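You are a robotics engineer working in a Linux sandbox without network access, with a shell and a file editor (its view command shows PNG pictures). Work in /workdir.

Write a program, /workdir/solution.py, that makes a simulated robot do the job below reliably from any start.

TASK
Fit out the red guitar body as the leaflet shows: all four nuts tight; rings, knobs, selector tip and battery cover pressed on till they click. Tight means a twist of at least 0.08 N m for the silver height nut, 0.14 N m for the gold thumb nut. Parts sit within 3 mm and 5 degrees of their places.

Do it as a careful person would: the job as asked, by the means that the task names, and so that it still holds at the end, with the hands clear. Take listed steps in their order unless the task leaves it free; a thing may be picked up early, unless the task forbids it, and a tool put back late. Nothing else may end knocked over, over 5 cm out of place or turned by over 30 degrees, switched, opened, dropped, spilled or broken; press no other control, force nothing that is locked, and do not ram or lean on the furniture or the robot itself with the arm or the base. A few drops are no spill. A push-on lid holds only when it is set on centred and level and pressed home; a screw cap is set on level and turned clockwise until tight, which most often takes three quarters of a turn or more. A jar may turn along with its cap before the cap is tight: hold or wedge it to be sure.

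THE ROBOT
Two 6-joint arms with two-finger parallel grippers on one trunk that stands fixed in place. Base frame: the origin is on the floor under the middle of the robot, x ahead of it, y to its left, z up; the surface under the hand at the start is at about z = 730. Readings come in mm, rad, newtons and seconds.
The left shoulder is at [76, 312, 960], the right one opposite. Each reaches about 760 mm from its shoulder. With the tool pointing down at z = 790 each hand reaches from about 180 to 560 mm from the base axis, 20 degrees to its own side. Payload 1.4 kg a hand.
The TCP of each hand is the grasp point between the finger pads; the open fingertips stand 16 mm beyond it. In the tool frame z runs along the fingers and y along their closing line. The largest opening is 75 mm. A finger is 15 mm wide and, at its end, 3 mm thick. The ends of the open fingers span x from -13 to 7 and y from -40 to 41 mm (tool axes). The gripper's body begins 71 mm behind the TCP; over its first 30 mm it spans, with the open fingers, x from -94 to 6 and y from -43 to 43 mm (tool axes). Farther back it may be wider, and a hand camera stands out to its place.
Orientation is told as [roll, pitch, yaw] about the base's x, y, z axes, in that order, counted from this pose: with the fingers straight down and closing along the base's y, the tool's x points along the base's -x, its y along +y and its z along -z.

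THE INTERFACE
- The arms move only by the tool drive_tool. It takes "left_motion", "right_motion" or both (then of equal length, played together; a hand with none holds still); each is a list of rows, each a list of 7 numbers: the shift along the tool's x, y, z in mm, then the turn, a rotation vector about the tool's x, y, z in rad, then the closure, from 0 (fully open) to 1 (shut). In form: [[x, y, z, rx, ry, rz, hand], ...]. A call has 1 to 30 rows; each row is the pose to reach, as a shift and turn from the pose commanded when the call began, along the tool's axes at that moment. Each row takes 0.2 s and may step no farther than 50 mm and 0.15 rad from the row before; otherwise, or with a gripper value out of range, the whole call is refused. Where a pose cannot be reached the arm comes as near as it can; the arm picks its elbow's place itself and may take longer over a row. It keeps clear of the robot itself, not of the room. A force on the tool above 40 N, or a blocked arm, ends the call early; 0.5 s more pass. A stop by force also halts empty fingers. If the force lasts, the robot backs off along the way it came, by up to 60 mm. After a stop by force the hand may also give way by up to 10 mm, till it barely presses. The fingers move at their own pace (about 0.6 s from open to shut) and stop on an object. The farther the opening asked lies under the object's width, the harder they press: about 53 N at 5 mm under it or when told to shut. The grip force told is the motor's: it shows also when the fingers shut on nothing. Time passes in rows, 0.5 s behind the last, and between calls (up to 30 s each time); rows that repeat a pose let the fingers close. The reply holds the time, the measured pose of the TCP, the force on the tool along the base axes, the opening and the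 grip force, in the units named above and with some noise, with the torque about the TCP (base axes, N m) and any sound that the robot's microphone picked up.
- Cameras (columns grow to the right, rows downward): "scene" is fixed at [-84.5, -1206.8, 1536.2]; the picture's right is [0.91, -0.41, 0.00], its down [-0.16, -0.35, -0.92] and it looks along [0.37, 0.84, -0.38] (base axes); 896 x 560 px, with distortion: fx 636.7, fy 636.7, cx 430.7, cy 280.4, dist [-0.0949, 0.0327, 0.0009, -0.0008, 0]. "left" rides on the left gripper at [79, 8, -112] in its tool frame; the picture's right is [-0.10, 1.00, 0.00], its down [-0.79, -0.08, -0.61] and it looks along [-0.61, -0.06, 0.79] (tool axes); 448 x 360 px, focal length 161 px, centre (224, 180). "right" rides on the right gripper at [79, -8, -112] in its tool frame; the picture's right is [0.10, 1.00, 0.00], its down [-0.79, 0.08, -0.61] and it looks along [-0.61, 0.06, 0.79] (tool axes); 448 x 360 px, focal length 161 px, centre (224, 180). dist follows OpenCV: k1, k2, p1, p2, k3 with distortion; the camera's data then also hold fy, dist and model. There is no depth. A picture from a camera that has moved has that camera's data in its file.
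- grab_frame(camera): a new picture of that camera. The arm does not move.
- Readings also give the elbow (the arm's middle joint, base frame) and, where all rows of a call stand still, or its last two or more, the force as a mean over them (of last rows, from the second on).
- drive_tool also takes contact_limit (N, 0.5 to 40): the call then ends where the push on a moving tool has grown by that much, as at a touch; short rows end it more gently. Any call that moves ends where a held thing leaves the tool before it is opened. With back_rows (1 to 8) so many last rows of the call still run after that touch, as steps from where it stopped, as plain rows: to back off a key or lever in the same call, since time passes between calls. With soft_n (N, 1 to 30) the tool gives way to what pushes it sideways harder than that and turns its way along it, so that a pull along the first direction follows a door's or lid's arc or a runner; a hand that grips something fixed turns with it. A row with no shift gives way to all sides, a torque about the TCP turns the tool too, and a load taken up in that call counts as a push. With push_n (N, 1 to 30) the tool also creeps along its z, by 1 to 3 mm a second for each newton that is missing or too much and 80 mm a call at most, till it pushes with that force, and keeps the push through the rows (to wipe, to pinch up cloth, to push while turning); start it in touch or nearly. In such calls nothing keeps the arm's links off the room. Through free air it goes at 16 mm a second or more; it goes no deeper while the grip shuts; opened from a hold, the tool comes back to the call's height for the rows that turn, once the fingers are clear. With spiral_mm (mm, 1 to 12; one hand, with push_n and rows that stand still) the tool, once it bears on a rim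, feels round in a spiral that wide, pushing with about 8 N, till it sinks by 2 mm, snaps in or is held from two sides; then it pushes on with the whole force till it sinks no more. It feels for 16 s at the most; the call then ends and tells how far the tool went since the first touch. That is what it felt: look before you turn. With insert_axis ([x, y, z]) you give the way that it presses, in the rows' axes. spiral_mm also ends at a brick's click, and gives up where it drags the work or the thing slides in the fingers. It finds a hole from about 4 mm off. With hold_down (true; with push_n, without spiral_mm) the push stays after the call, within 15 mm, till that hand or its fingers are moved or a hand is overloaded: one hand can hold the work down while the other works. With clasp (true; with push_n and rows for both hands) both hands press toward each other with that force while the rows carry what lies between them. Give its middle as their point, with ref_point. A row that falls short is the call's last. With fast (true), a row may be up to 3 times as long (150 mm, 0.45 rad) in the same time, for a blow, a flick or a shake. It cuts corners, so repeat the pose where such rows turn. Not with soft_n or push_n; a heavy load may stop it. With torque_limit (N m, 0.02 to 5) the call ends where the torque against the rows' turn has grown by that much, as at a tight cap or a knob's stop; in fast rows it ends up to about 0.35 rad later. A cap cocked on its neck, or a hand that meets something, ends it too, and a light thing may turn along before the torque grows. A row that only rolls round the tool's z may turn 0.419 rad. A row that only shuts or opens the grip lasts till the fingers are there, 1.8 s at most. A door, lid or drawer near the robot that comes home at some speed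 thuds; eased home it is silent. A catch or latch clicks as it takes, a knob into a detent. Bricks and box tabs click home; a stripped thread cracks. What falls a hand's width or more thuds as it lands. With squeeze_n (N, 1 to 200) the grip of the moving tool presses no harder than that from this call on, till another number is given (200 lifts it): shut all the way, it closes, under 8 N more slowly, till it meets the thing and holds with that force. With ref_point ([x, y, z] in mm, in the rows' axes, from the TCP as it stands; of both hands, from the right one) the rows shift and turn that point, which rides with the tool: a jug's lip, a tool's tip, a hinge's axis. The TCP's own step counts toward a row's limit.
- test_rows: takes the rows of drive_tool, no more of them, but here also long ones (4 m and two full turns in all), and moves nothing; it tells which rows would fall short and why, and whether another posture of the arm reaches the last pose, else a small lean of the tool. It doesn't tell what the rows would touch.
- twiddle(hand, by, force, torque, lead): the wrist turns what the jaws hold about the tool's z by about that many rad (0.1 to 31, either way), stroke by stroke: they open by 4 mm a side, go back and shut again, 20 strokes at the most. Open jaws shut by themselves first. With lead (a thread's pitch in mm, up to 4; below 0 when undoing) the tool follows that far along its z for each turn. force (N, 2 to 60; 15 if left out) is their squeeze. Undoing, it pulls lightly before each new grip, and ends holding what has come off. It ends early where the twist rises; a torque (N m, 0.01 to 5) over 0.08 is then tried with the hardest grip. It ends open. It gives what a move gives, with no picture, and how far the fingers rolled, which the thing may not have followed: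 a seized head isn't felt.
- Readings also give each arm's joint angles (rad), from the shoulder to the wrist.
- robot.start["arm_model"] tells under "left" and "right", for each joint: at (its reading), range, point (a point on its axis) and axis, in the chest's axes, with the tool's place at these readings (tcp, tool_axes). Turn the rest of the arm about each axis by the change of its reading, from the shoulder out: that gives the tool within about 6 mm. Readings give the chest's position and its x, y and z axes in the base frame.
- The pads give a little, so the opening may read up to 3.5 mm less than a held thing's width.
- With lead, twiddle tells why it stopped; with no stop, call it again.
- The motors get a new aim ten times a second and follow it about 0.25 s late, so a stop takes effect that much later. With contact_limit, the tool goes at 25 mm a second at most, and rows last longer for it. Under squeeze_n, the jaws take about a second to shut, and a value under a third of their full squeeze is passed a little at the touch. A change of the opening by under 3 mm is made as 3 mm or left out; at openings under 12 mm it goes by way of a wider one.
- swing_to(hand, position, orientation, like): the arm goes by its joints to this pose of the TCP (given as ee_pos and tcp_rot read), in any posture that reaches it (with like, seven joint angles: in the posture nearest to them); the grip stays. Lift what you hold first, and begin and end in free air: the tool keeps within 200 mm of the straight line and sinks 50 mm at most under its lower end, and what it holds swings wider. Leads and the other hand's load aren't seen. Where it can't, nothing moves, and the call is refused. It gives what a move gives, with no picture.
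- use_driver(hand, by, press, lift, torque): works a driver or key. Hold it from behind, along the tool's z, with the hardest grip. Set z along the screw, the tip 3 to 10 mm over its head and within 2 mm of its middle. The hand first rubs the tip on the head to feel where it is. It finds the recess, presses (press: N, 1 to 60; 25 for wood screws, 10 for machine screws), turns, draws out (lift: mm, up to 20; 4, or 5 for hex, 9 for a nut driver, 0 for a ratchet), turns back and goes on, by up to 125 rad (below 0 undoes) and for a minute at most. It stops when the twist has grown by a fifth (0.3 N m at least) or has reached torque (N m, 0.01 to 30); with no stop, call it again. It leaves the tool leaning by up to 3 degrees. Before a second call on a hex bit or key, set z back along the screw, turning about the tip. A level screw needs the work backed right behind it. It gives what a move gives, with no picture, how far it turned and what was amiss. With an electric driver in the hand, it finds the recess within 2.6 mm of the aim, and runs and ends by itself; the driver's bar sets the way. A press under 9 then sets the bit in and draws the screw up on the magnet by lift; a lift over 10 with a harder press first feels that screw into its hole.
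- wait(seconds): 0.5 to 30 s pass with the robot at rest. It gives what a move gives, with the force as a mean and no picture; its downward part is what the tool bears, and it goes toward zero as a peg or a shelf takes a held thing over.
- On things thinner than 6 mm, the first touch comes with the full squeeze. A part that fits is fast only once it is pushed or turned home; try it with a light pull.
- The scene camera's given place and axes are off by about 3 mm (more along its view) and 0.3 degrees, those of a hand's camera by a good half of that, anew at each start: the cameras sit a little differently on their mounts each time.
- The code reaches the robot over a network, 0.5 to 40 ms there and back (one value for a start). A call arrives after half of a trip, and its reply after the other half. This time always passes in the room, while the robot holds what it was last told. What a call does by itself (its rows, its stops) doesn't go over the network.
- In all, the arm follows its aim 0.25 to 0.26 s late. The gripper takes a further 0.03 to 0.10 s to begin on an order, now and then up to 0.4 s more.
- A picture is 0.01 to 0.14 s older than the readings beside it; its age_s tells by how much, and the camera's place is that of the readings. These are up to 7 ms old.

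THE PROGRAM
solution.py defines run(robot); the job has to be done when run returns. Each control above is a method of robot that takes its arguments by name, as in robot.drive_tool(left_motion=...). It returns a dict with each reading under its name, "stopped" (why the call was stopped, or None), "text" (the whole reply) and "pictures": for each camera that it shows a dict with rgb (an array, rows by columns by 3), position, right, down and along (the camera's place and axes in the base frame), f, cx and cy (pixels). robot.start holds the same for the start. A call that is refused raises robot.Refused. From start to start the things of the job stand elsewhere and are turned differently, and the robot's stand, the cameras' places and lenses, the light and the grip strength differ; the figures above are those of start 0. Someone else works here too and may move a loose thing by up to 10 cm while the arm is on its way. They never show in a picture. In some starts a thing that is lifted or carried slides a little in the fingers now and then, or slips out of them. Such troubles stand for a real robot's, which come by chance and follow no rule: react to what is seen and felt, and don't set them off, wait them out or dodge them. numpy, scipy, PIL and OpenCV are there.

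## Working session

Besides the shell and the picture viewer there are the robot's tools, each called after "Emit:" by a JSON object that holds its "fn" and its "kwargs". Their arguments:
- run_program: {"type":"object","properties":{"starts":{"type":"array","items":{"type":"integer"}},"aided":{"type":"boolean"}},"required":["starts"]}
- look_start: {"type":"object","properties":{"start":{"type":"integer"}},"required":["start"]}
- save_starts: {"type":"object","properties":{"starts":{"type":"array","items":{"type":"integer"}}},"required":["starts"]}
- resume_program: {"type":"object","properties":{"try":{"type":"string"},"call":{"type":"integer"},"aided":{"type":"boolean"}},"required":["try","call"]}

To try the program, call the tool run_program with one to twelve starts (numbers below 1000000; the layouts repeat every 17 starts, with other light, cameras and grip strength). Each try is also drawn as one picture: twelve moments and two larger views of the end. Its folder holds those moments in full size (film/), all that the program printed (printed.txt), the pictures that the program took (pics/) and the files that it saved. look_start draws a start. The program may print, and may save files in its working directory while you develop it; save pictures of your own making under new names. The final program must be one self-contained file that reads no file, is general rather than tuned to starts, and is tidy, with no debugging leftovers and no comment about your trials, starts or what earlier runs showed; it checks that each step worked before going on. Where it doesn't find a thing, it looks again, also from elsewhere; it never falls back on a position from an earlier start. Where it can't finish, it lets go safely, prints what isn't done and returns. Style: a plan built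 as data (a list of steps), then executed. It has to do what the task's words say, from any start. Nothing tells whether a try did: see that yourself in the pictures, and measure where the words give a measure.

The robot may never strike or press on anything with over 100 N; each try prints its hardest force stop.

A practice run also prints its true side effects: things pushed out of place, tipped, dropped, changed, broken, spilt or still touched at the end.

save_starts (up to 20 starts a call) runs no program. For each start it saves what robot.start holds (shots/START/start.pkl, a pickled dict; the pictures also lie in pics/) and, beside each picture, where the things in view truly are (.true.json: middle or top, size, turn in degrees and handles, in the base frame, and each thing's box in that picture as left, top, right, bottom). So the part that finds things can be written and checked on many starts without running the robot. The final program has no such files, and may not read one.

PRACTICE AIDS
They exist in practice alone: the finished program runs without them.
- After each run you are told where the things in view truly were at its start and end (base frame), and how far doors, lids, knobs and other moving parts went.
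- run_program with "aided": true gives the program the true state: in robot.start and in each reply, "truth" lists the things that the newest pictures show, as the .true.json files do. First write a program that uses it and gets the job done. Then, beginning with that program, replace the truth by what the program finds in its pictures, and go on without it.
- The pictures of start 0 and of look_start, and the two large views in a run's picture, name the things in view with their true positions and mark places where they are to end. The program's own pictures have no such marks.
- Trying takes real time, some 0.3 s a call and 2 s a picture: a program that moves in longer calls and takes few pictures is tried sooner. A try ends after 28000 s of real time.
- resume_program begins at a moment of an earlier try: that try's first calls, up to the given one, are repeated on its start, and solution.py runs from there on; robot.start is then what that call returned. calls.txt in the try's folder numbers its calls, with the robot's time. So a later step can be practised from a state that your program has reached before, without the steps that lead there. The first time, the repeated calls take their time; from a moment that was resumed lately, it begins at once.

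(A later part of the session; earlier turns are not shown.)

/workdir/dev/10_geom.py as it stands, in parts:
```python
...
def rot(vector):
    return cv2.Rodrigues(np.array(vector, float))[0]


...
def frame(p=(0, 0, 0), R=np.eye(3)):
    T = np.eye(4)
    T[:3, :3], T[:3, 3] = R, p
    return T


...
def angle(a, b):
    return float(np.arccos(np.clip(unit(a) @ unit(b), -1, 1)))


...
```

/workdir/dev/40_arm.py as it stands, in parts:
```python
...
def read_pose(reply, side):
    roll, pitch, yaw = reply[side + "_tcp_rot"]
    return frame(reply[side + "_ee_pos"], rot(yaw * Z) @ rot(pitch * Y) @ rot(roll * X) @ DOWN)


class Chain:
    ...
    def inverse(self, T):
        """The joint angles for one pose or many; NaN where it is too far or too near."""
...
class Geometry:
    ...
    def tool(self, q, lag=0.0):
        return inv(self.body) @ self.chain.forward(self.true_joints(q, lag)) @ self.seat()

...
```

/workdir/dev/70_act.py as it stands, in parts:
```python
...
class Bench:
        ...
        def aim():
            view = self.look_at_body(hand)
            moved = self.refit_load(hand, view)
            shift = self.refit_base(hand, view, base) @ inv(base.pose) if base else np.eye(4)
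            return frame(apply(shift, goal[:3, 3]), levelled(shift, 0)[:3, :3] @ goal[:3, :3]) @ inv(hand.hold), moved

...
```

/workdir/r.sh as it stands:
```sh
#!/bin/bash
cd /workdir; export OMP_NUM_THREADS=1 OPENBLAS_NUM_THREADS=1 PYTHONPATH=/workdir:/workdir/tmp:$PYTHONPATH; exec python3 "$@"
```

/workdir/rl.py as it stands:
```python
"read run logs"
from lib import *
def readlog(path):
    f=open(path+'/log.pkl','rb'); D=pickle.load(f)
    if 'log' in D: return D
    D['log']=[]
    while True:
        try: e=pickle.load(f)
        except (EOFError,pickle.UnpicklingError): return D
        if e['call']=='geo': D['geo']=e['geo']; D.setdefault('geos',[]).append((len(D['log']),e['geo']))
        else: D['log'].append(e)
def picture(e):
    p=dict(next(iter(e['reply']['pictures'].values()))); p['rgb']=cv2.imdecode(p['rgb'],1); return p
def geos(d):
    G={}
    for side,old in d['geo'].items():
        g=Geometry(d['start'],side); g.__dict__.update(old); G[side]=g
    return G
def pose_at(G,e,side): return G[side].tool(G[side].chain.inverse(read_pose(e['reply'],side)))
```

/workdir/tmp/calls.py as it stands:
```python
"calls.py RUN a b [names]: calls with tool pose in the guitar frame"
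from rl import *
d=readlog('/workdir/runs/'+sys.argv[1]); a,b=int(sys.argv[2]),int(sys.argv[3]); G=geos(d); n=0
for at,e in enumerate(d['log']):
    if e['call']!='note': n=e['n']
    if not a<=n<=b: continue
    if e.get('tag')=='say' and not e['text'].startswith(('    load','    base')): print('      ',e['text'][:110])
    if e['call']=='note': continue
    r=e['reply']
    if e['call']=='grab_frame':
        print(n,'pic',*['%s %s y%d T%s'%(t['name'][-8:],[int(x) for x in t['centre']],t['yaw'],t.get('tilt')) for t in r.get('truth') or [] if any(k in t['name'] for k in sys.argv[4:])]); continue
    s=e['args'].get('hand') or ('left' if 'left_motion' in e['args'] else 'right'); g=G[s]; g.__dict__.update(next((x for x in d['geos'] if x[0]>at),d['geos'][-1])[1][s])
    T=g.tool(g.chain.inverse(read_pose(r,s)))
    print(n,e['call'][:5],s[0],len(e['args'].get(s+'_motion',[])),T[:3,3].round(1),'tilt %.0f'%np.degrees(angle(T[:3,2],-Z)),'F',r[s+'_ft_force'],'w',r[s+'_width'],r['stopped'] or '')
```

```bash
cd /workdir && ./r.sh tmp/calls.py 028_start86 664 692 knob plate | cut -c1-190; ./r.sh tmp/pv.py 028_start86 "knob t 1558" -95 -84 12 60 12; grep -n "def knob_shape" -A6 dev/20_shapes.py;  grep -n "def tip_shape" -A6 dev/20_shapes.py; grep -n "SHAFT_X =\|SHAFT_X," dev/20_shapes.py | head -2
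```

```text
664 pic ol plate [482, 33, 780] y88 T0 rol knob [482, 5, 793] y-148 T0 rol knob [401, -129, 787] y28 T0
         fitting at tilt 14 lift 0.0
665 drive r 11 [-126.   -84.7   66.7] tilt 15 F [-8.3, -4.7, -1.1] w 18.9 
666 swing r 0 [-126.6  -84.9   67.3] tilt 15 F [2.1, 1.3, 1.2] w 18.9 
667 pic ol plate [482, 33, 780] y88 T0 rol knob [482, 5, 793] y-148 T0 rol knob [481, 68, 834] y33 T1
668 drive r 15 [-121.3  -83.7   47.7] tilt 14 F [7.9, 4.2, 0.3] w 18.9 
669 pic ol plate [482, 33, 780] y88 T0 rol knob [482, 5, 793] y-148 T0 rol knob [482, 62, 813] y31 T1
670 drive r 15 [-124.4  -82.8   48.4] tilt 8 F [-1.6, -0.8, -0.2] w 18.9 
671 drive r 6 [-123.   -85.1   37.9] tilt 8 F [3.3, 1.1, 3.7] w 18.9 
672 drive r 12 [-123.4  -85.1   37. ] tilt 9 F [2.6, 1.7, 4.7] w 18.9 
         dab 0 aim [0. 0.] top 12.0 landed [-0.1 -0.8  8.7] now [-1.  -0.9  8.3]
673 drive r 6 [-123.   -85.1   50.7] tilt 9 F [-9.5, -6.0, 0.1] w 18.9 
674 pic ol plate [482, 33, 780] y88 T0 rol knob [482, 5, 793] y-148 T0 rol knob [480, 61, 818] y31 T6
675 drive r 14 [-126.8  -78.3   58.9] tilt 8 F [1.9, 2.3, 1.6] w 18.9 
676 drive r 14 [-123.5  -82.2   43.3] tilt 8 F [-1.6, -1.1, -2.1] w 18.9 
677 drive r 15 [-123.7  -82.9   46.2] tilt 8 F [-3.0, -2.4, -1.6] w 18.9 
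678 drive r 14 [-123.5  -82.8   42.8] tilt 7 F [0.9, 1.5, -1.6] w 18.9 
679 drive r 15 [-128.6  -77.    62.5] tilt 9 F [-5.5, -3.8, 0.4] w 18.9 
680 drive r 12 [-125.1  -82.6   30.1] tilt 8 F [-4.9, -2.8, 0.5] w 18.9 
         dab 1 aim [0.2 0.5] top 12.0 landed [-0.6  0.5  0.3] now [-0.6  0.5  0.3]
         sink left 0.0 z 30.1 F [-4.9, -2.8, 0.5] w 18.9
681 drive r 8 [-122.5  -84.5   25.9] tilt 8 F [6.0, 3.9, 11.2] w 18.9 
           press 12 z 28.3 F [6.0, 3.9, 11.2] w 18.9
682 drive r 4 [-125.5  -80.9   39.1] tilt 8 F [-8.2, -5.7, -1.0] w 18.9 
683 drive r 8 [-122.1  -85.5   24.2] tilt 7 F [-6.2, -3.7, 11.9] w 18.9 
           press 18 z 27.6 F [-6.2, -3.7, 11.9] w 18.9
684 drive r 4 [-128.3  -78.5   46.7] tilt 8 F [-6.0, -4.5, -0.9] w 18.9 
685 drive r 8 [-121.1  -85.8   30.5] tilt 7 F [2.8, 1.5, 20.8] w 18.9 
           press 24 z 35.6 F [2.8, 1.5, 20.8] w 18.9
686 drive r 6 [-123.5  -81.7   40.5] tilt 8 F [-3.8, -2.9, -1.5] w 18.9 
687 drive r 8 [-120.8  -85.7   28.4] tilt 7 F [1.7, 1.8, 24.8] w 18.9 
           press 30 z 35.4 F [1.7, 1.8, 24.8] w 18.9
688 drive r 7 [-123.3  -80.8   39.7] tilt 8 F [6.0, 5.0, 0.9] w 18.9 
689 drive r 8 [-120.   -84.9   30.8] tilt 7 F [-9.5, -6.3, -0.3] w 18.9 stopped in row 8 (right hand): the arm was blocked; the commanded pose is now the measured one
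690 swing r 0 [-121.7  -84.5   35.3] tilt 7 F [6.6, 5.1, 3.1] w 18.9 
691 drive r 1 [-121.4  -84.4   36.1] tilt 8 F [-7.4, -4.0, -0.7] w 24.0 
692 drive r 1 [-119.6  -86.4   31.2] tilt 7 F [3.2, 1.8, 1.0] w 37.8 
55:def knob_shape():
56-    shape = Shape(2).lathe((10.6, -7.9), (10, 5.3), (8.6, 8.4)).lathe((10, -8.5), (10, -7.9), weight=0)
57-    return shape.mark(circle(8.5), 8.5, weight=1.5).mark(circle(3.2, n=10), -8.5, -1, weight=0.3)
58-
59-
60-def tip_shape():
61-    dome = [(5.9 * np.cos(t), 5 + 4.6 * np.sin(t)) for t in (0, 0.45, 0.9, 1.35)]
60:def tip_shape():
61-    dome = [(5.9 * np.cos(t), 5 + 4.6 * np.sin(t)) for t in (0, 0.45, 0.9, 1.35)]
62-    return Shape(1.5).lathe((6, -9.5), *dome).mark(circle(2.1, n=10), -9.5, -1)
63-
64-
65-def cover_shape():
66-    shape = Shape().prism(rectangle(66, 58, corner=2.7), -4, -0.9)
5:SHAFT_X = 27.6
25:    for x in (-SHAFT_X, SHAFT_X):
```

View /workdir/tmp/a.png

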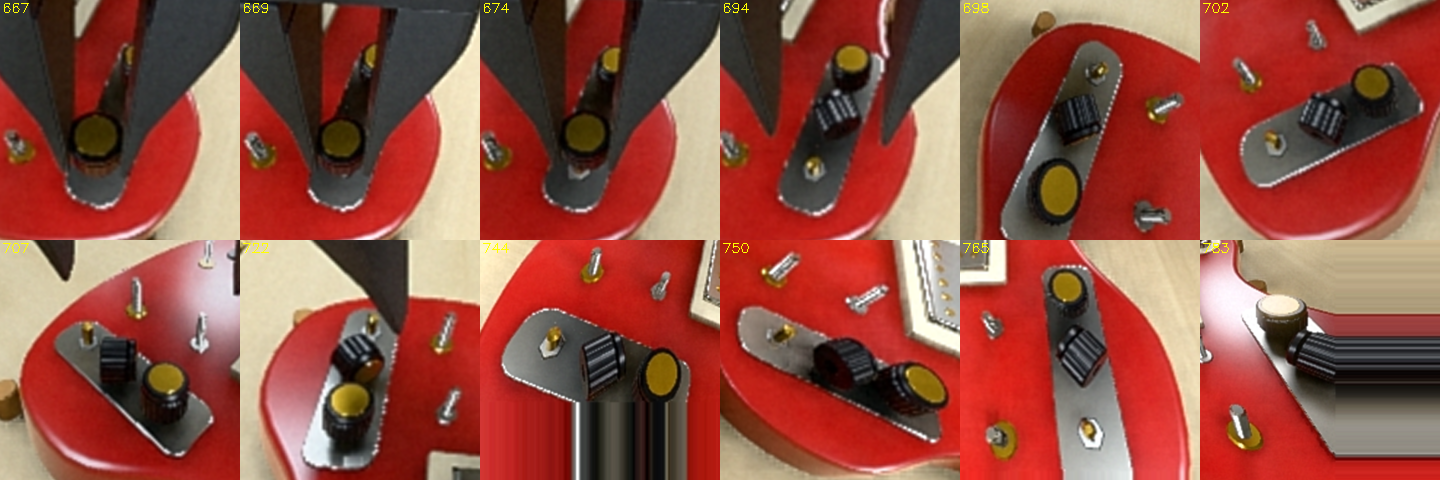

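```bash
cd /workdir && cat > tmp/joints.py <<'E'
"joints.py RUN a b: commanded and measured joints"
from rl import *
d=readlog('/workdir/runs/'+sys.argv[1]); G=geos(d); aim={s:read_pose(d['start'],s) for s in G}; np.set_printoptions(precision=3)
for e in d['log']:
    if e['call'] not in('drive_tool','swing_to'): continue
    s=e['args'].get('hand') or ('left' if 'left_motion' in e['args'] else 'right'); g=G[s]; r=e['reply']; P=read_pose(r,s)
    if e['call']=='swing_to': aim[s]=prev; rows=[]
    else: rows=np.array(e['args'][s+'_motion']); aim[s]=aim[s]@frame(rows[-1,:3],rot(rows[-1,3:6]))
    if int(sys.argv[2])<=e['n']<=int(sys.argv[3]):
        q=g.chain.inverse(P); print(e['n'],len(rows),'cmd',g.chain.inverse(aim[s]),'lag',((g.chain.inverse(aim[s])-q)*1000).round(),'z %.1f cmdz %.1f'%(g.tool(q)[2,3],g.tool(g.chain.inverse(aim[s]))[2,3]))
    prev=P
    if r['stopped']: aim[s]=P
E
./r.sh tmp/joints.py 028_start86 655 692; sed -n 1,92p dev/40_arm.py
```

```text
655 0 cmd [ 0.646  0.742  1.399  0.956  1.576 -0.665] lag [ 1. -0. -0. -2. -0.  0.] z 53.2 cmdz 53.1
657 24 cmd [0.277 0.456 1.849 0.763 1.321 1.489] lag [ -6. -24.  11. -15. -18.  28.] z 66.7 cmdz 74.1
658 6 cmd [0.256 0.54  1.95  0.577 1.306 1.614] lag [ -4.  19.   1.  -5. -11.  14.] z 31.7 cmdz 26.0
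659 0 cmd [0.26  0.521 1.949 0.582 1.317 1.601] lag [-1.  0.  1. -1.  0.  3.] z 32.1 cmdz 31.7
661 19 cmd [0.253 0.645 1.976 0.438 1.305 1.611] lag [-4. -1. -9.  6. -4. -2.] z -16.3 cmdz -14.0
662 1 cmd [0.253 0.645 1.976 0.438 1.305 1.611] lag [-3. -1. -9.  6. -4. -2.] z -16.3 cmdz -14.0
663 7 cmd [0.254 0.527 1.944 0.561 1.307 1.61 ] lag [ -2. -25. -13.   9.  -1.  -3.] z 20.7 cmdz 32.0
665 11 cmd [0.587 1.141 0.681 1.176 1.333 1.876] lag [ -3.  13. -10.   8.  12.  10.] z 66.7 cmdz 61.5
666 0 cmd [0.59  1.128 0.692 1.168 1.32  1.866] lag [-1. -1.  3. -2.  2.  2.] z 67.3 cmdz 66.7
668 15 cmd [0.585 1.119 0.757 1.107 1.338 1.896] lag [ -2.  -2. -17.   7.  -1.  -1.] z 47.7 cmdz 53.3
670 15 cmd [0.616 1.186 0.591 1.23  1.429 1.921] lag [ -2.  -5. -13.   8.  -2.   1.] z 48.4 cmdz 54.4
671 6 cmd [0.616 1.24  0.591 1.23  1.429 1.921] lag [-1. 24. -4.  2.  4.  1.] z 37.9 cmdz 26.0
672 12 cmd [0.616 1.258 0.594 1.239 1.436 1.919] lag [ 3. 27. 21. -1. 27.  3.] z 37.0 cmdz 15.4
673 6 cmd [0.61  1.264 0.487 1.313 1.405 1.915] lag [ -0.  43. -54.  33.   0.  -3.] z 50.7 cmdz 42.0
675 14 cmd [0.619 1.223 0.512 1.275 1.439 1.926] lag [-1.  8. -2.  3. -3.  2.] z 58.9 cmdz 55.5
676 14 cmd [0.619 1.225 0.513 1.275 1.438 1.926] lag [  1.  -8. -25.  12.  -0.   2.] z 43.3 cmdz 53.9
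677 15 cmd [0.62  1.224 0.51  1.277 1.439 1.927] lag [  0.  -1. -31.  11.  -0.   0.] z 46.2 cmdz 55.4
678 14 cmd [0.62  1.224 0.509 1.279 1.439 1.927] lag [ -0. -12. -23.  10.  -3.   1.] z 42.8 cmdz 55.3
679 15 cmd [0.62  1.223 0.509 1.279 1.438 1.927] lag [-1. -1. 25. -8. -2. -3.] z 62.5 cmdz 56.2
680 12 cmd [0.62  1.298 0.509 1.279 1.438 1.927] lag [ 1. 25. -1. 15. 10. -4.] z 30.1 cmdz 16.2
681 8 cmd [0.619 1.35  0.55  1.315 1.498 1.928] lag [ 1. 89.  1. 67. 65. -4.] z 25.9 cmdz -23.9
682 4 cmd [0.618 1.269 0.507 1.267 1.427 1.93 ] lag [  1.  19. -16.   7.  -2.  -1.] z 39.1 cmdz 33.3
683 8 cmd [0.618 1.369 0.585 1.341 1.533 1.927] lag [-1. 97. 52. 81. 98. -3.] z 24.2 cmdz -41.6
684 4 cmd [0.617 1.246 0.518 1.264 1.427 1.932] lag [-3.  1. 15. -1. -6. -1.] z 46.7 cmdz 42.3
685 8 cmd [0.621 1.406 0.589 1.383 1.57  1.925] lag [  1. 132.  87.  91. 127.  -6.] z 30.5 cmdz -59.4
686 6 cmd [0.619 1.241 0.499 1.268 1.431 1.932] lag [  2.  -5. -23.  -2.  -7.   1.] z 40.5 cmdz 49.9
687 8 cmd [0.619 1.445 0.629 1.399 1.608 1.924] lag [  0. 176. 109. 120. 167.  -6.] z 28.4 cmdz -84.3
688 7 cmd [0.617 1.242 0.518 1.273 1.437 1.931] lag [ 1. -5. -6.  8. -0. -1.] z 39.7 cmdz 43.7
689 8 cmd [0.618 1.487 0.653 1.422 1.642 1.923] lag [  1. 246.  86. 172. 200.  -8.] z 30.8 cmdz -104.5
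690 0 cmd [0.617 1.241 0.567 1.25  1.442 1.931] lag [-1.  4.  8. -5.  5. -2.] z 35.3 cmdz 30.8
691 1 cmd [0.617 1.241 0.567 1.25  1.442 1.931] lag [  0.  15. -11.   7.   6.   1.] z 36.1 cmdz 30.8
692 1 cmd [0.617 1.241 0.567 1.25  1.442 1.931] lag [  1.   9. -18.   6.   6.   0.] z 31.2 cmdz 30.8

# ---------------------------------------------------------------- the arms

JOINTS = [0, 1, 3, 4, 5, 6]  # the readings of the six real joints
STIFFNESS = np.array([80, 80, 80, 10, 10, 10.0])  # N m per rad
FRICTION = np.array([0.51, 0.97, 0.23, 0.12, 0.13, 0.13])  # N m in each joint without a load
LOAD_FRICTION = np.array([0, 0.133, 0.197, 0.06, 0.21, 0])  # and the share of its load that adds to it
DROOP = np.array([0, 0.028, 0.07, 0, 0, 0])  # the share of its load that a motor does not make up for
FLEX = np.array([0, 0.06, 0.043, 0.083, 0.083, 0])  # how far a link bends for each rad that its joint trails
HAND_BALLS = np.array([[87, 0, -116, 34], [-40, 0, -62, 86], [-15, 0, -7, 52], [-53, 0, -163, 44.0]])  # middle, radius
TRUNK_CORNER = (154.0, 846.0)  # x and z of the edge of the block that the arms stand on


def read_pose(reply, side):
    roll, pitch, yaw = reply[side + "_tcp_rot"]
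    return frame(reply[side + "_ee_pos"], rot(yaw * Z) @ rot(pitch * Y) @ rot(roll * X) @ DOWN)


class Chain:
    """The kinematics of one arm: a turning shoulder, three joints in one plane, and a wrist."""

    def __init__(self, start, side):
        model = start["arm_model"][side]
        self.low, self.high = np.array(model["range"])[JOINTS].T
        self.points = np.array(model["point"])[JOINTS] + start["chest position"]
        self.axes = unit(np.array(model["axis"])[JOINTS])
        self.tool = frame(np.add(model["tcp"], start["chest position"]), np.array(model["tool_axes"]).T)
        self.tool, axes, self.points = self.links(-np.array(model["at"])[JOINTS])
        self.axes, self.tool[:3, :3] = axes.round(), self.tool[:3, :3].round()
        self.mirror, self.shoulder = -self.axes[0, 2], self.points[0]
        self.points[:, 1] = self.shoulder[1]
        self.points[4] = self.points[5] = self.points[3] + Z * (self.points[4, 2] - self.points[3, 2])
        self.wrist = apply(inv(self.tool), self.points[4]) * [1, 0, 1]
        self.tool[:3, 3] = self.points[4] - self.tool[:3, :3] @ self.wrist

    def links(self, q):
        """The tool's pose, and each joint's axis and place."""
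        R, t, axes, points = np.eye(3), np.zeros(3), [], []
        for axis, point, turn in zip(self.axes, self.points, q):
            axes.append(R @ axis)
            points.append(R @ point + t)
            R = R @ rot(axis * turn)
            t = points[-1] - R @ point
        return frame(t, R) @ self.tool, np.array(axes), np.array(points)

    def forward(self, q):
        return self.links(q)[0]

    def jacobian(self, q, origin=None):
        T, axes, points = self.links(q)
        return np.vstack([cross(axes, (T[:3, 3] if origin is None else origin) - points).T, axes.T])

    def inverse(self, T):
        """The joint angles for one pose or many; NaN where it is too far or too near."""
        offset, upper, fore, hand = np.diff(self.points[:5], axis=0)
        wrist = T[..., :3, :3] @ self.wrist + T[..., :3, 3] - self.shoulder
        azimuth = np.arctan2(wrist[..., 1], wrist[..., 0])
        c, s = np.cos(azimuth)[..., None], np.sin(azimuth)[..., None]
        out, side, up = c * T[..., 0, :3] + s * T[..., 1, :3], c * T[..., 1, :3] - s * T[..., 0, :3], T[..., 2, :3]
        pitch = np.arctan2(out[..., 2], up[..., 2]) % (2 * np.pi)
        swing = np.arccos(np.clip(-self.mirror * side[..., 2], -1, 1))
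        u = np.cos(pitch)[..., None] * out - np.sin(pitch)[..., None] * up
        roll = self.mirror * np.arctan2(u[..., 1], u[..., 0])
        r = np.hypot(wrist[..., 0], wrist[..., 1]) - offset[0] - hand[2] * np.sin(pitch)
        z = wrist[..., 2] - offset[2] - hand[2] * np.cos(pitch)
        a, b = np.linalg.norm(upper), np.linalg.norm(fore)
        cosine = (r * r + z * z - a * a - b * b) / (2 * a * b)
        bend = np.arccos(np.where(np.abs(cosine) <= 1, cosine, np.nan))
        lift = np.arctan2(r, z) - np.arctan2(b * np.sin(bend), a + b * np.cos(bend))
        elbow = bend - np.arctan2(fore[0], fore[2])
        return np.stack([-self.mirror * azimuth, lift, elbow, pitch - lift - elbow, swing, roll], -1)

    def room(self, q):
        """How far (rad) these angles stay from the joints' limits and from a straight elbow."""
        low = np.maximum(self.low, [-1.3, -9, 0.55, -9, 0.5, -9])
        high = np.minimum(self.high, [1.3, 9, 9, 9, 2.6, 9])
        return np.nan_to_num(np.minimum(q - low, high - q), nan=-1).min(-1)

    def clear(self, T):
        """How far the hand at each pose stays from the trunk, and its camera from the shoulder."""
        balls = HAND_BALLS[:, :3] @ np.swapaxes(T[..., :3, :3], -1, -2) + T[..., None, :3, 3]
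        trunk = np.linalg.norm(np.maximum(balls[..., ::2] - TRUNK_CORNER, 0), axis=-1) - HAND_BALLS[:, 3]
        return np.minimum(trunk.min(-1), np.linalg.norm(balls[..., 0, :2] - self.shoulder[:2], axis=-1) - 95)

    def friction(self, q):
        """How far each joint trails its command while it moves."""
        return (FRICTION + LOAD_FRICTION * np.abs(self.gravity(q))) / STIFFNESS

    def gravity(self, q):
        """Roughly the weight's torque (N m) about each joint."""
        T, axes, points = self.links(q)
        masses = [(1.3, points[2], 2), (1.0, points[3], 3), (0.9, apply(T, [-44, 0, -125]), 6)]
```

```bash
cd /workdir && cat > tmp/loads.py <<'E'
"loads.py RUN: in-hand fits with big moves or errors"
from rl import *; import re
for run in sys.argv[1:]:
    d=readlog('/workdir/runs/'+run); n=0; last=None; prev=''
    for e in d['log']:
        if e['call']!='note': n=e['n']
        if e.get('tag')=='load': last=e
        if e.get('tag')=='say' and e['text'].startswith('  width') or e.get('tag')=='say' and 'final' in e['text']: prev=''
        if e.get('tag')=='say' and e['text'].startswith('    load'):
            m=re.search(r'moved (\S+) err \[(.*)\] trueT (\S+)',e['text'])
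            if not m: continue
            err=np.array(m[2].split(),float); T=np.degrees(angle(last['pose'][:3,2],Z)); dT=min(abs(T-float(m[3])),abs(180-T-float(m[3])))
            if float(m[1])>2.3 or np.abs(err).max()>2.5 or dT>4.5: print(run[9:],n,last['kind'][:13],' '.join(e['text'].split()[1:]),'estT %.0f'%T,'twist',(last['twist']*[1,1,1,57,57,57]).round(0))
E
./r.sh tmp/loads.py $(ls runs | grep "^028") | cut -c1-170 | head -70; cat tmp/cap.log tmp/net4.log
```

```text
109 243 black pickup 0.83 value -0.09 gain 0.26 moved 17.7 err [ 0.8 -0.7 -11.5] trueT 1 estT 20 twist [ 8. -0.  8.  0. 20. -0.]
109 246 black pickup 0.69 value -0.15 gain 0.06 moved 0.7 err [ 0.6 3.3 -11.2] trueT 19 estT 1 twist [-0. -0. -1.  0. -0. -0.]
109 252 black pickup 0.64 value -0.07 gain 0.07 moved 0.3 err [ 0.5 4. -11.6] trueT 18 estT 1 twist [-0.  0. -0.  0. -0.  0.]
109 261 black pickup 0.68 value -0.13 gain 0.10 moved 0.1 err [ -0.3 3.2 -11.6] trueT 18 estT 2 twist [ 0. -0. -0.  0.  0. -0.]
109 270 black pickup 0.67 value -0.11 gain 0.03 moved 0.1 err [ 0.5 3.4 -10.7] trueT 17 estT 3 twist [-0.  0.  0.  0. -0.  0.]
109 279 black pickup 0.65 value -0.14 gain -0.01 moved 0.1 err [ 0.4 4.2 -11.1] trueT 17 estT 2 twist [ 0. -0. -0. -0.  0.  0.]
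109 288 black pickup 0.66 value -0.18 gain 0.00 moved 0.1 err [ 0.1 3.6 -11.1] trueT 17 estT 3 twist [-0.  0. -0.  0. -0. -0.]
109 297 black pickup 0.68 value -0.10 gain -0.02 moved 0.1 err [ 0.1 4. -11.5] trueT 17 estT 2 twist [-0.  0.  0.  0.  0.  0.]
109 306 black pickup 0.70 value -0.02 gain 0.01 moved 0.1 err [ 0.5 4.1 -11.6] trueT 17 estT 2 twist [-0.  0. -0. -0. -0.  0.]
109 315 black pickup 0.71 value -0.08 gain 0.02 moved 0.1 err [ 0.1 4.1 -11.5] trueT 17 estT 3 twist [-0. -0.  0. -0.  0. -0.]
109 425 ring 0.52 value 0.05 gain 0.28 moved 2.9 err [-3.7 -4.4 -0.2] trueT 0 estT 3 twist [ 0. -0. -0. -1. -3.  0.]
109 428 ring 0.55 value 0.16 gain 0.07 moved 0.4 err [-0.2 -6.3 1.1] trueT 3 estT 2 twist [ 0. -0. -0. -0.  0.  0.]
109 431 ring 0.54 value 0.38 gain 0.17 moved 0.4 err [-0.4 -6.1 1.6] trueT 3 estT 0 twist [-0.  0.  0.  0. -0. -0.]
109 437 ring 0.55 value 0.37 gain 0.13 moved 0.3 err [ 0.5 -6.1 1.4] trueT 5 estT 2 twist [ 0. -0.  0. -0.  0.  0.]
109 445 ring 0.55 value 0.13 gain -0.00 moved 0.4 err [ 0.1 -5.6 1.2] trueT 4 estT 1 twist [-0.  0. -0. -0.  0. -0.]
109 454 ring 0.53 value 0.31 gain -0.00 moved 0.3 err [-0.4 -5.3 2. ] trueT 4 estT 1 twist [-0. -0.  0. -0. -0. -0.]
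109 463 ring 0.59 value 0.39 gain -0.01 moved 1.5 err [-0.1 -4.2 2. ] trueT 4 estT 2 twist [-1.  0.  0.  0.  1. -0.]
109 469 ring 0.58 value 0.44 gain 0.00 moved 0.3 err [-0.2 -4.3 1.2] trueT 3 estT 1 twist [-0. -0.  0. -0.  0.  0.]
109 475 ring 0.55 value 0.29 gain 0.15 moved 0.4 err [-0.6 -4.9 2.2] trueT 2 estT 0 twist [ 0.  0. -0.  0. -0. -0.]
109 483 ring 0.55 value 0.27 gain 0.16 moved 0.3 err [-0.6 -4.8 1.4] trueT 2 estT 1 twist [-0. -0.  0. -0.  0.  0.]
109 491 ring 0.59 value 0.43 gain 0.00 moved 2.0 err [-0.4 -3.2 2.3] trueT 3 estT 3 twist [-1.  0.  0. -0.  2.  0.]
111 273 battery 0.70 value 0.48 gain -0.01 moved 0.4 err [-2.1 3.2 -0.5] trueT 0 estT 1 twist [-0. -0. -0.  0.  0. -1.]
111 277 battery 0.60 value 0.79 gain 0.02 moved 0.6 err [ 4.8 -0.3 -0.3] trueT 2 estT 2 twist [ 0. -0. -0. -0. -0.  1.]
111 279 battery 0.59 value 0.83 gain -0.00 moved 0.5 err [4.8 0.8 1.3] trueT 1 estT 1 twist [-0.  0. -0.  0. -1. -0.]
111 288 battery 0.63 value 0.82 gain 0.02 moved 0.4 err [5. 0.2 0.4] trueT 0 estT 0 twist [ 0.  0.  0. -0.  1.  0.]
111 296 battery 0.61 value 0.81 gain 0.01 moved 0.1 err [4.8 0.2 0.6] trueT 1 estT 1 twist [-0. -0.  0.  0. -0. -0.]
111 301 battery 0.61 value 0.83 gain 0.00 moved 0.2 err [ 4.1 -0. 0.4] trueT 1 estT 1 twist [-0.  0. -0.  0. -0. -0.]
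111 307 battery 0.62 value 0.86 gain 0.01 moved 0.2 err [4.2 1. 1.3] trueT 1 estT 1 twist [-0.  0. -0.  0. -0. -0.]
111 313 battery 0.61 value 0.81 gain 0.01 moved 0.1 err [4.7 0.7 1.2] trueT 1 estT 1 twist [ 0.  0.  0. -0. -0.  0.]
111 318 battery 0.62 value 0.85 gain 0.02 moved 0.2 err [4.7 0.2 0.5] trueT 1 estT 1 twist [ 0.  0.  0.  0.  0. -0.]
111 386 control plate 0.62 value 0.50 gain -0.00 moved 2.4 err [ 0.7 0.9 -0.6] trueT 13 estT 13 twist [-0. -0. -0.  1.  3.  0.]
111 642 knob 0.74 value 0.58 gain 0.00 moved 0.2 err [3.1 0.1 0.4] trueT 2 estT 2 twist [-0.  0.  0. -0. -0. -0.]
111 644 knob 0.70 value 0.59 gain 0.00 moved 0.1 err [3.6 0.1 1.8] trueT 1 estT 0 twist [ 0. -0. -0.  0.  0.  0.]
111 650 knob 0.67 value 0.46 gain 0.01 moved 0.2 err [3.7 0.1 0.8] trueT 1 estT 0 twist [-0. -0.  0. -0.  0. -0.]
111 655 knob 0.70 value 0.59 gain 0.01 moved 0.1 err [ 4.2 -0.6 0.3] trueT 1 estT 1 twist [ 0. -0. -0. -0. -0. -0.]
85 741 knob 0.79 value 1.20 gain 0.37 moved 8.7 err [-0.5 1.9 -6.3] trueT 2 estT 7 twist [-3.  0.  8.  0.  8.  0.]
85 744 knob 0.83 value 1.03 gain 0.01 moved 0.3 err [-0.6 0.7 -7.9] trueT 8 estT 0 twist [ 0.  0.  0. -0. -0. -0.]
86 403 control plate 0.71 value 0.30 gain -0.01 moved 0.5 err [3. 1.2 0.7] trueT 1 estT 1 twist [-0.  0. -0.  0.  0. -0.]
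86 408 control plate 0.71 value 0.31 gain 0.00 moved 0.1 err [4.1 0.6 0.6] trueT 1 estT 1 twist [ 0.  0. -0.  0.  0. -0.]
86 669 knob 0.67 value 0.80 gain 0.16 moved 4.4 err [-2.1 1.6 -3.1] trueT 1 estT 5 twist [-1.  1.  4.  0.  5.  0.]
86 674 knob 0.70 value 0.88 gain 0.02 moved 0.5 err [-2.3 1. -4.5] trueT 6 estT 2 twist [-0.  0.  0. -0.  1. -0.]
87 302 battery 0.67 value 0.66 gain 0.02 moved 1.4 err [ 0. 1.4 -2.6] trueT 25 estT 23 twist [ 1. -0.  1.  0.  1. -0.]
87 360 selector 0.72 value 0.02 gain 0.00 moved 0.2 err [0.2 2.6 1.5] trueT 0 estT 0 twist [ 0.  0. -0. -0. -0. -0.]
87 400 control plate 0.68 value -0.19 gain 0.20 moved 8.0 err [ 1. -2.3 2.4] trueT 12 estT 9 twist [-2.  0. -2.  0. -9. -1.]
87 457 control plate 0.69 value 1.19 gain 0.03 moved 0.8 err [2.7 1.8 0.3] trueT 2 estT 2 twist [ 0.  0.  0.  0. -1. -0.]
87 469 control plate 0.68 value 1.18 gain 0.02 moved 0.3 err [2.7 1.9 0.4] trueT 2 estT 2 twist [ 0.  0.  0. -0. -0. -0.]
87 554 control plate 0.70 value 1.06 gain -0.02 moved 3.4 err [-0.1 -0.1 0. ] trueT 1 estT 4 twist [ 1. -0.  1.  0. -4. -1.]
87 644 control plate 0.65 value 1.14 gain 0.00 moved 3.2 err [ 0.5 0.1 -0.9] trueT 1 estT 4 twist [ 0. -0.  0.  0. -4. -1.]
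87 646 control plate 0.72 value 1.23 gain -0.00 moved 0.2 err [ 2.2 2.7 -0.7] trueT 3 estT 2 twist [-0. -0. -0. -0.  0.  0.]
87 738 control plate 0.64 value 1.09 gain 0.06 moved 3.6 err [-0.5 -0. -0.5] trueT 0 estT 4 twist [ 1. -0.  0.  0. -4. -1.]
87 833 control plate 0.63 value 1.02 gain 0.04 moved 3.2 err [ 0.7 0.3 -0.6] trueT 0 estT 4 twist [ 0. -0.  0.  0. -4. -1.]
87 835 control plate 0.68 value 1.20 gain 0.00 moved 0.3 err [ 2.6 2.1 -0.8] trueT 3 estT 2 twist [-0. -0.  0. -0.  0. -0.]
87 1087 knob 0.81 value 0.75 gain 0.00 moved 0.2 err [ 3.6 2.8 -1.7] trueT 0 estT 1 twist [ 0.  0. -0.  0.  0. -0.]
87 1089 knob 0.81 value 0.82 gain 0.00 moved 0.1 err [ 3.8 2.2 -1.2] trueT 1 estT 0 twist [-0. -0.  0. -0.  0.  0.]
87 1094 knob 0.81 value 0.78 gain 0.00 moved 0.1 err [ 3.3 2.4 -1.3] trueT 1 estT 1 twist [ 0.  0.  0.  0. -0. -0.]
87 1099 knob 0.81 value 0.79 gain 0.01 moved 0.0 err [ 3.7 2. -1.7] trueT 1 estT 1 twist [-0. -0.  0. -0. -0.  0.]
87 1104 knob 0.81 value 0.77 gain 0.01 moved 0.0 err [ 3.8 2.6 -1.5] trueT 1 estT 1 twist [ 0.  0. -0.  0.  0. -0.]
87 1109 knob 0.81 value 0.80 gain 0.01 moved 0.0 err [ 3.4 2.5 -1.6] trueT 1 estT 1 twist [-0. -0.  0. -0.  0.  0.]
87 1114 knob 0.80 value 0.79 gain 0.00 moved 0.0 err [ 3.2 2.2 -1.6] trueT 1 estT 1 twist [-0.  0.  0. -0. -0.  0.]
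87 1119 knob 0.79 value 0.76 gain 0.01 moved 0.0 err [ 4. 2.7 -1.3] trueT 0 estT 1 twist [ 0. -0.  0.  0.  0. -0.]
87 1124 knob 0.81 value 0.78 gain 0.00 moved 0.0 err [ 3.4 2.9 -1.4] trueT 0 estT 1 twist [ 0.  0. -0. -0.  0. -0.]
87 1129 knob 0.82 value 0.77 gain 0.01 moved 0.0 err [ 3.2 2.2 -1.8] trueT 1 estT 1 twist [-0. -0.  0.  0. -0.  0.]
87 1134 knob 0.80 value 0.73 gain 0.01 moved 0.0 err [ 4. 2.4 -1.9] trueT 1 estT 1 twist [ 0.  0. -0.  0.  0. -0.]
87 1140 knob 0.81 value 0.76 gain 0.01 moved 0.1 err [ 3.8 2.8 -1.1] trueT 1 estT 1 twist [-0. -0.  0. -0.  0.  0.]
87 1145 knob 0.81 value 0.78 gain 0.01 moved 0.1 err [ 3.7 2.9 -1.4] trueT 1 estT 1 twist [ 0.  0. -0.  0.  0. -0.]
87 1151 knob 0.80 value 0.80 gain 0.01 moved 0.1 err [ 4.1 2. -1.2] trueT 0 estT 0 twist [-0. -0.  0. -0. -0.  0.]
87 1156 knob 0.81 value 0.74 gain 0.00 moved 0.0 err [ 3.5 2.2 -2.1] trueT 1 estT 1 twist [ 0.  0. -0.  0.  0. -0.]
87 1184 knob 0.76 value 0.68 gain 0.02 moved 0.4 err [ 3.4 2.6 -1.5] trueT 2 estT 1 twist [-0.  0.  0.  0. -1. -0.]
87 1186 knob 0.79 value 0.69 gain 0.02 moved 0.2 err [ 2.9 1.9 -0.9] trueT 1 estT 0 twist [ 0. -0. -0.  0.  0.  0.]
88 704 selector tip 0.68 value 0.06 gain 0.03 moved 0.2 err [-0.2 -0. -2.9] trueT 91 estT 90 twist [-0.  0. -0. -0. -0.  0.]
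FAILED ring
The guitar is fitted out.
028_start85 46
FAILED control plate
The guitar is fitted out.
028_start88 75
100 8s loss 0.0695 up 0.132 [0.99 0.8  0.54 0.84 0.72 0.89 0.89 0.77 0.84 0.67 0.75 0.8  0.54 0.68]
```

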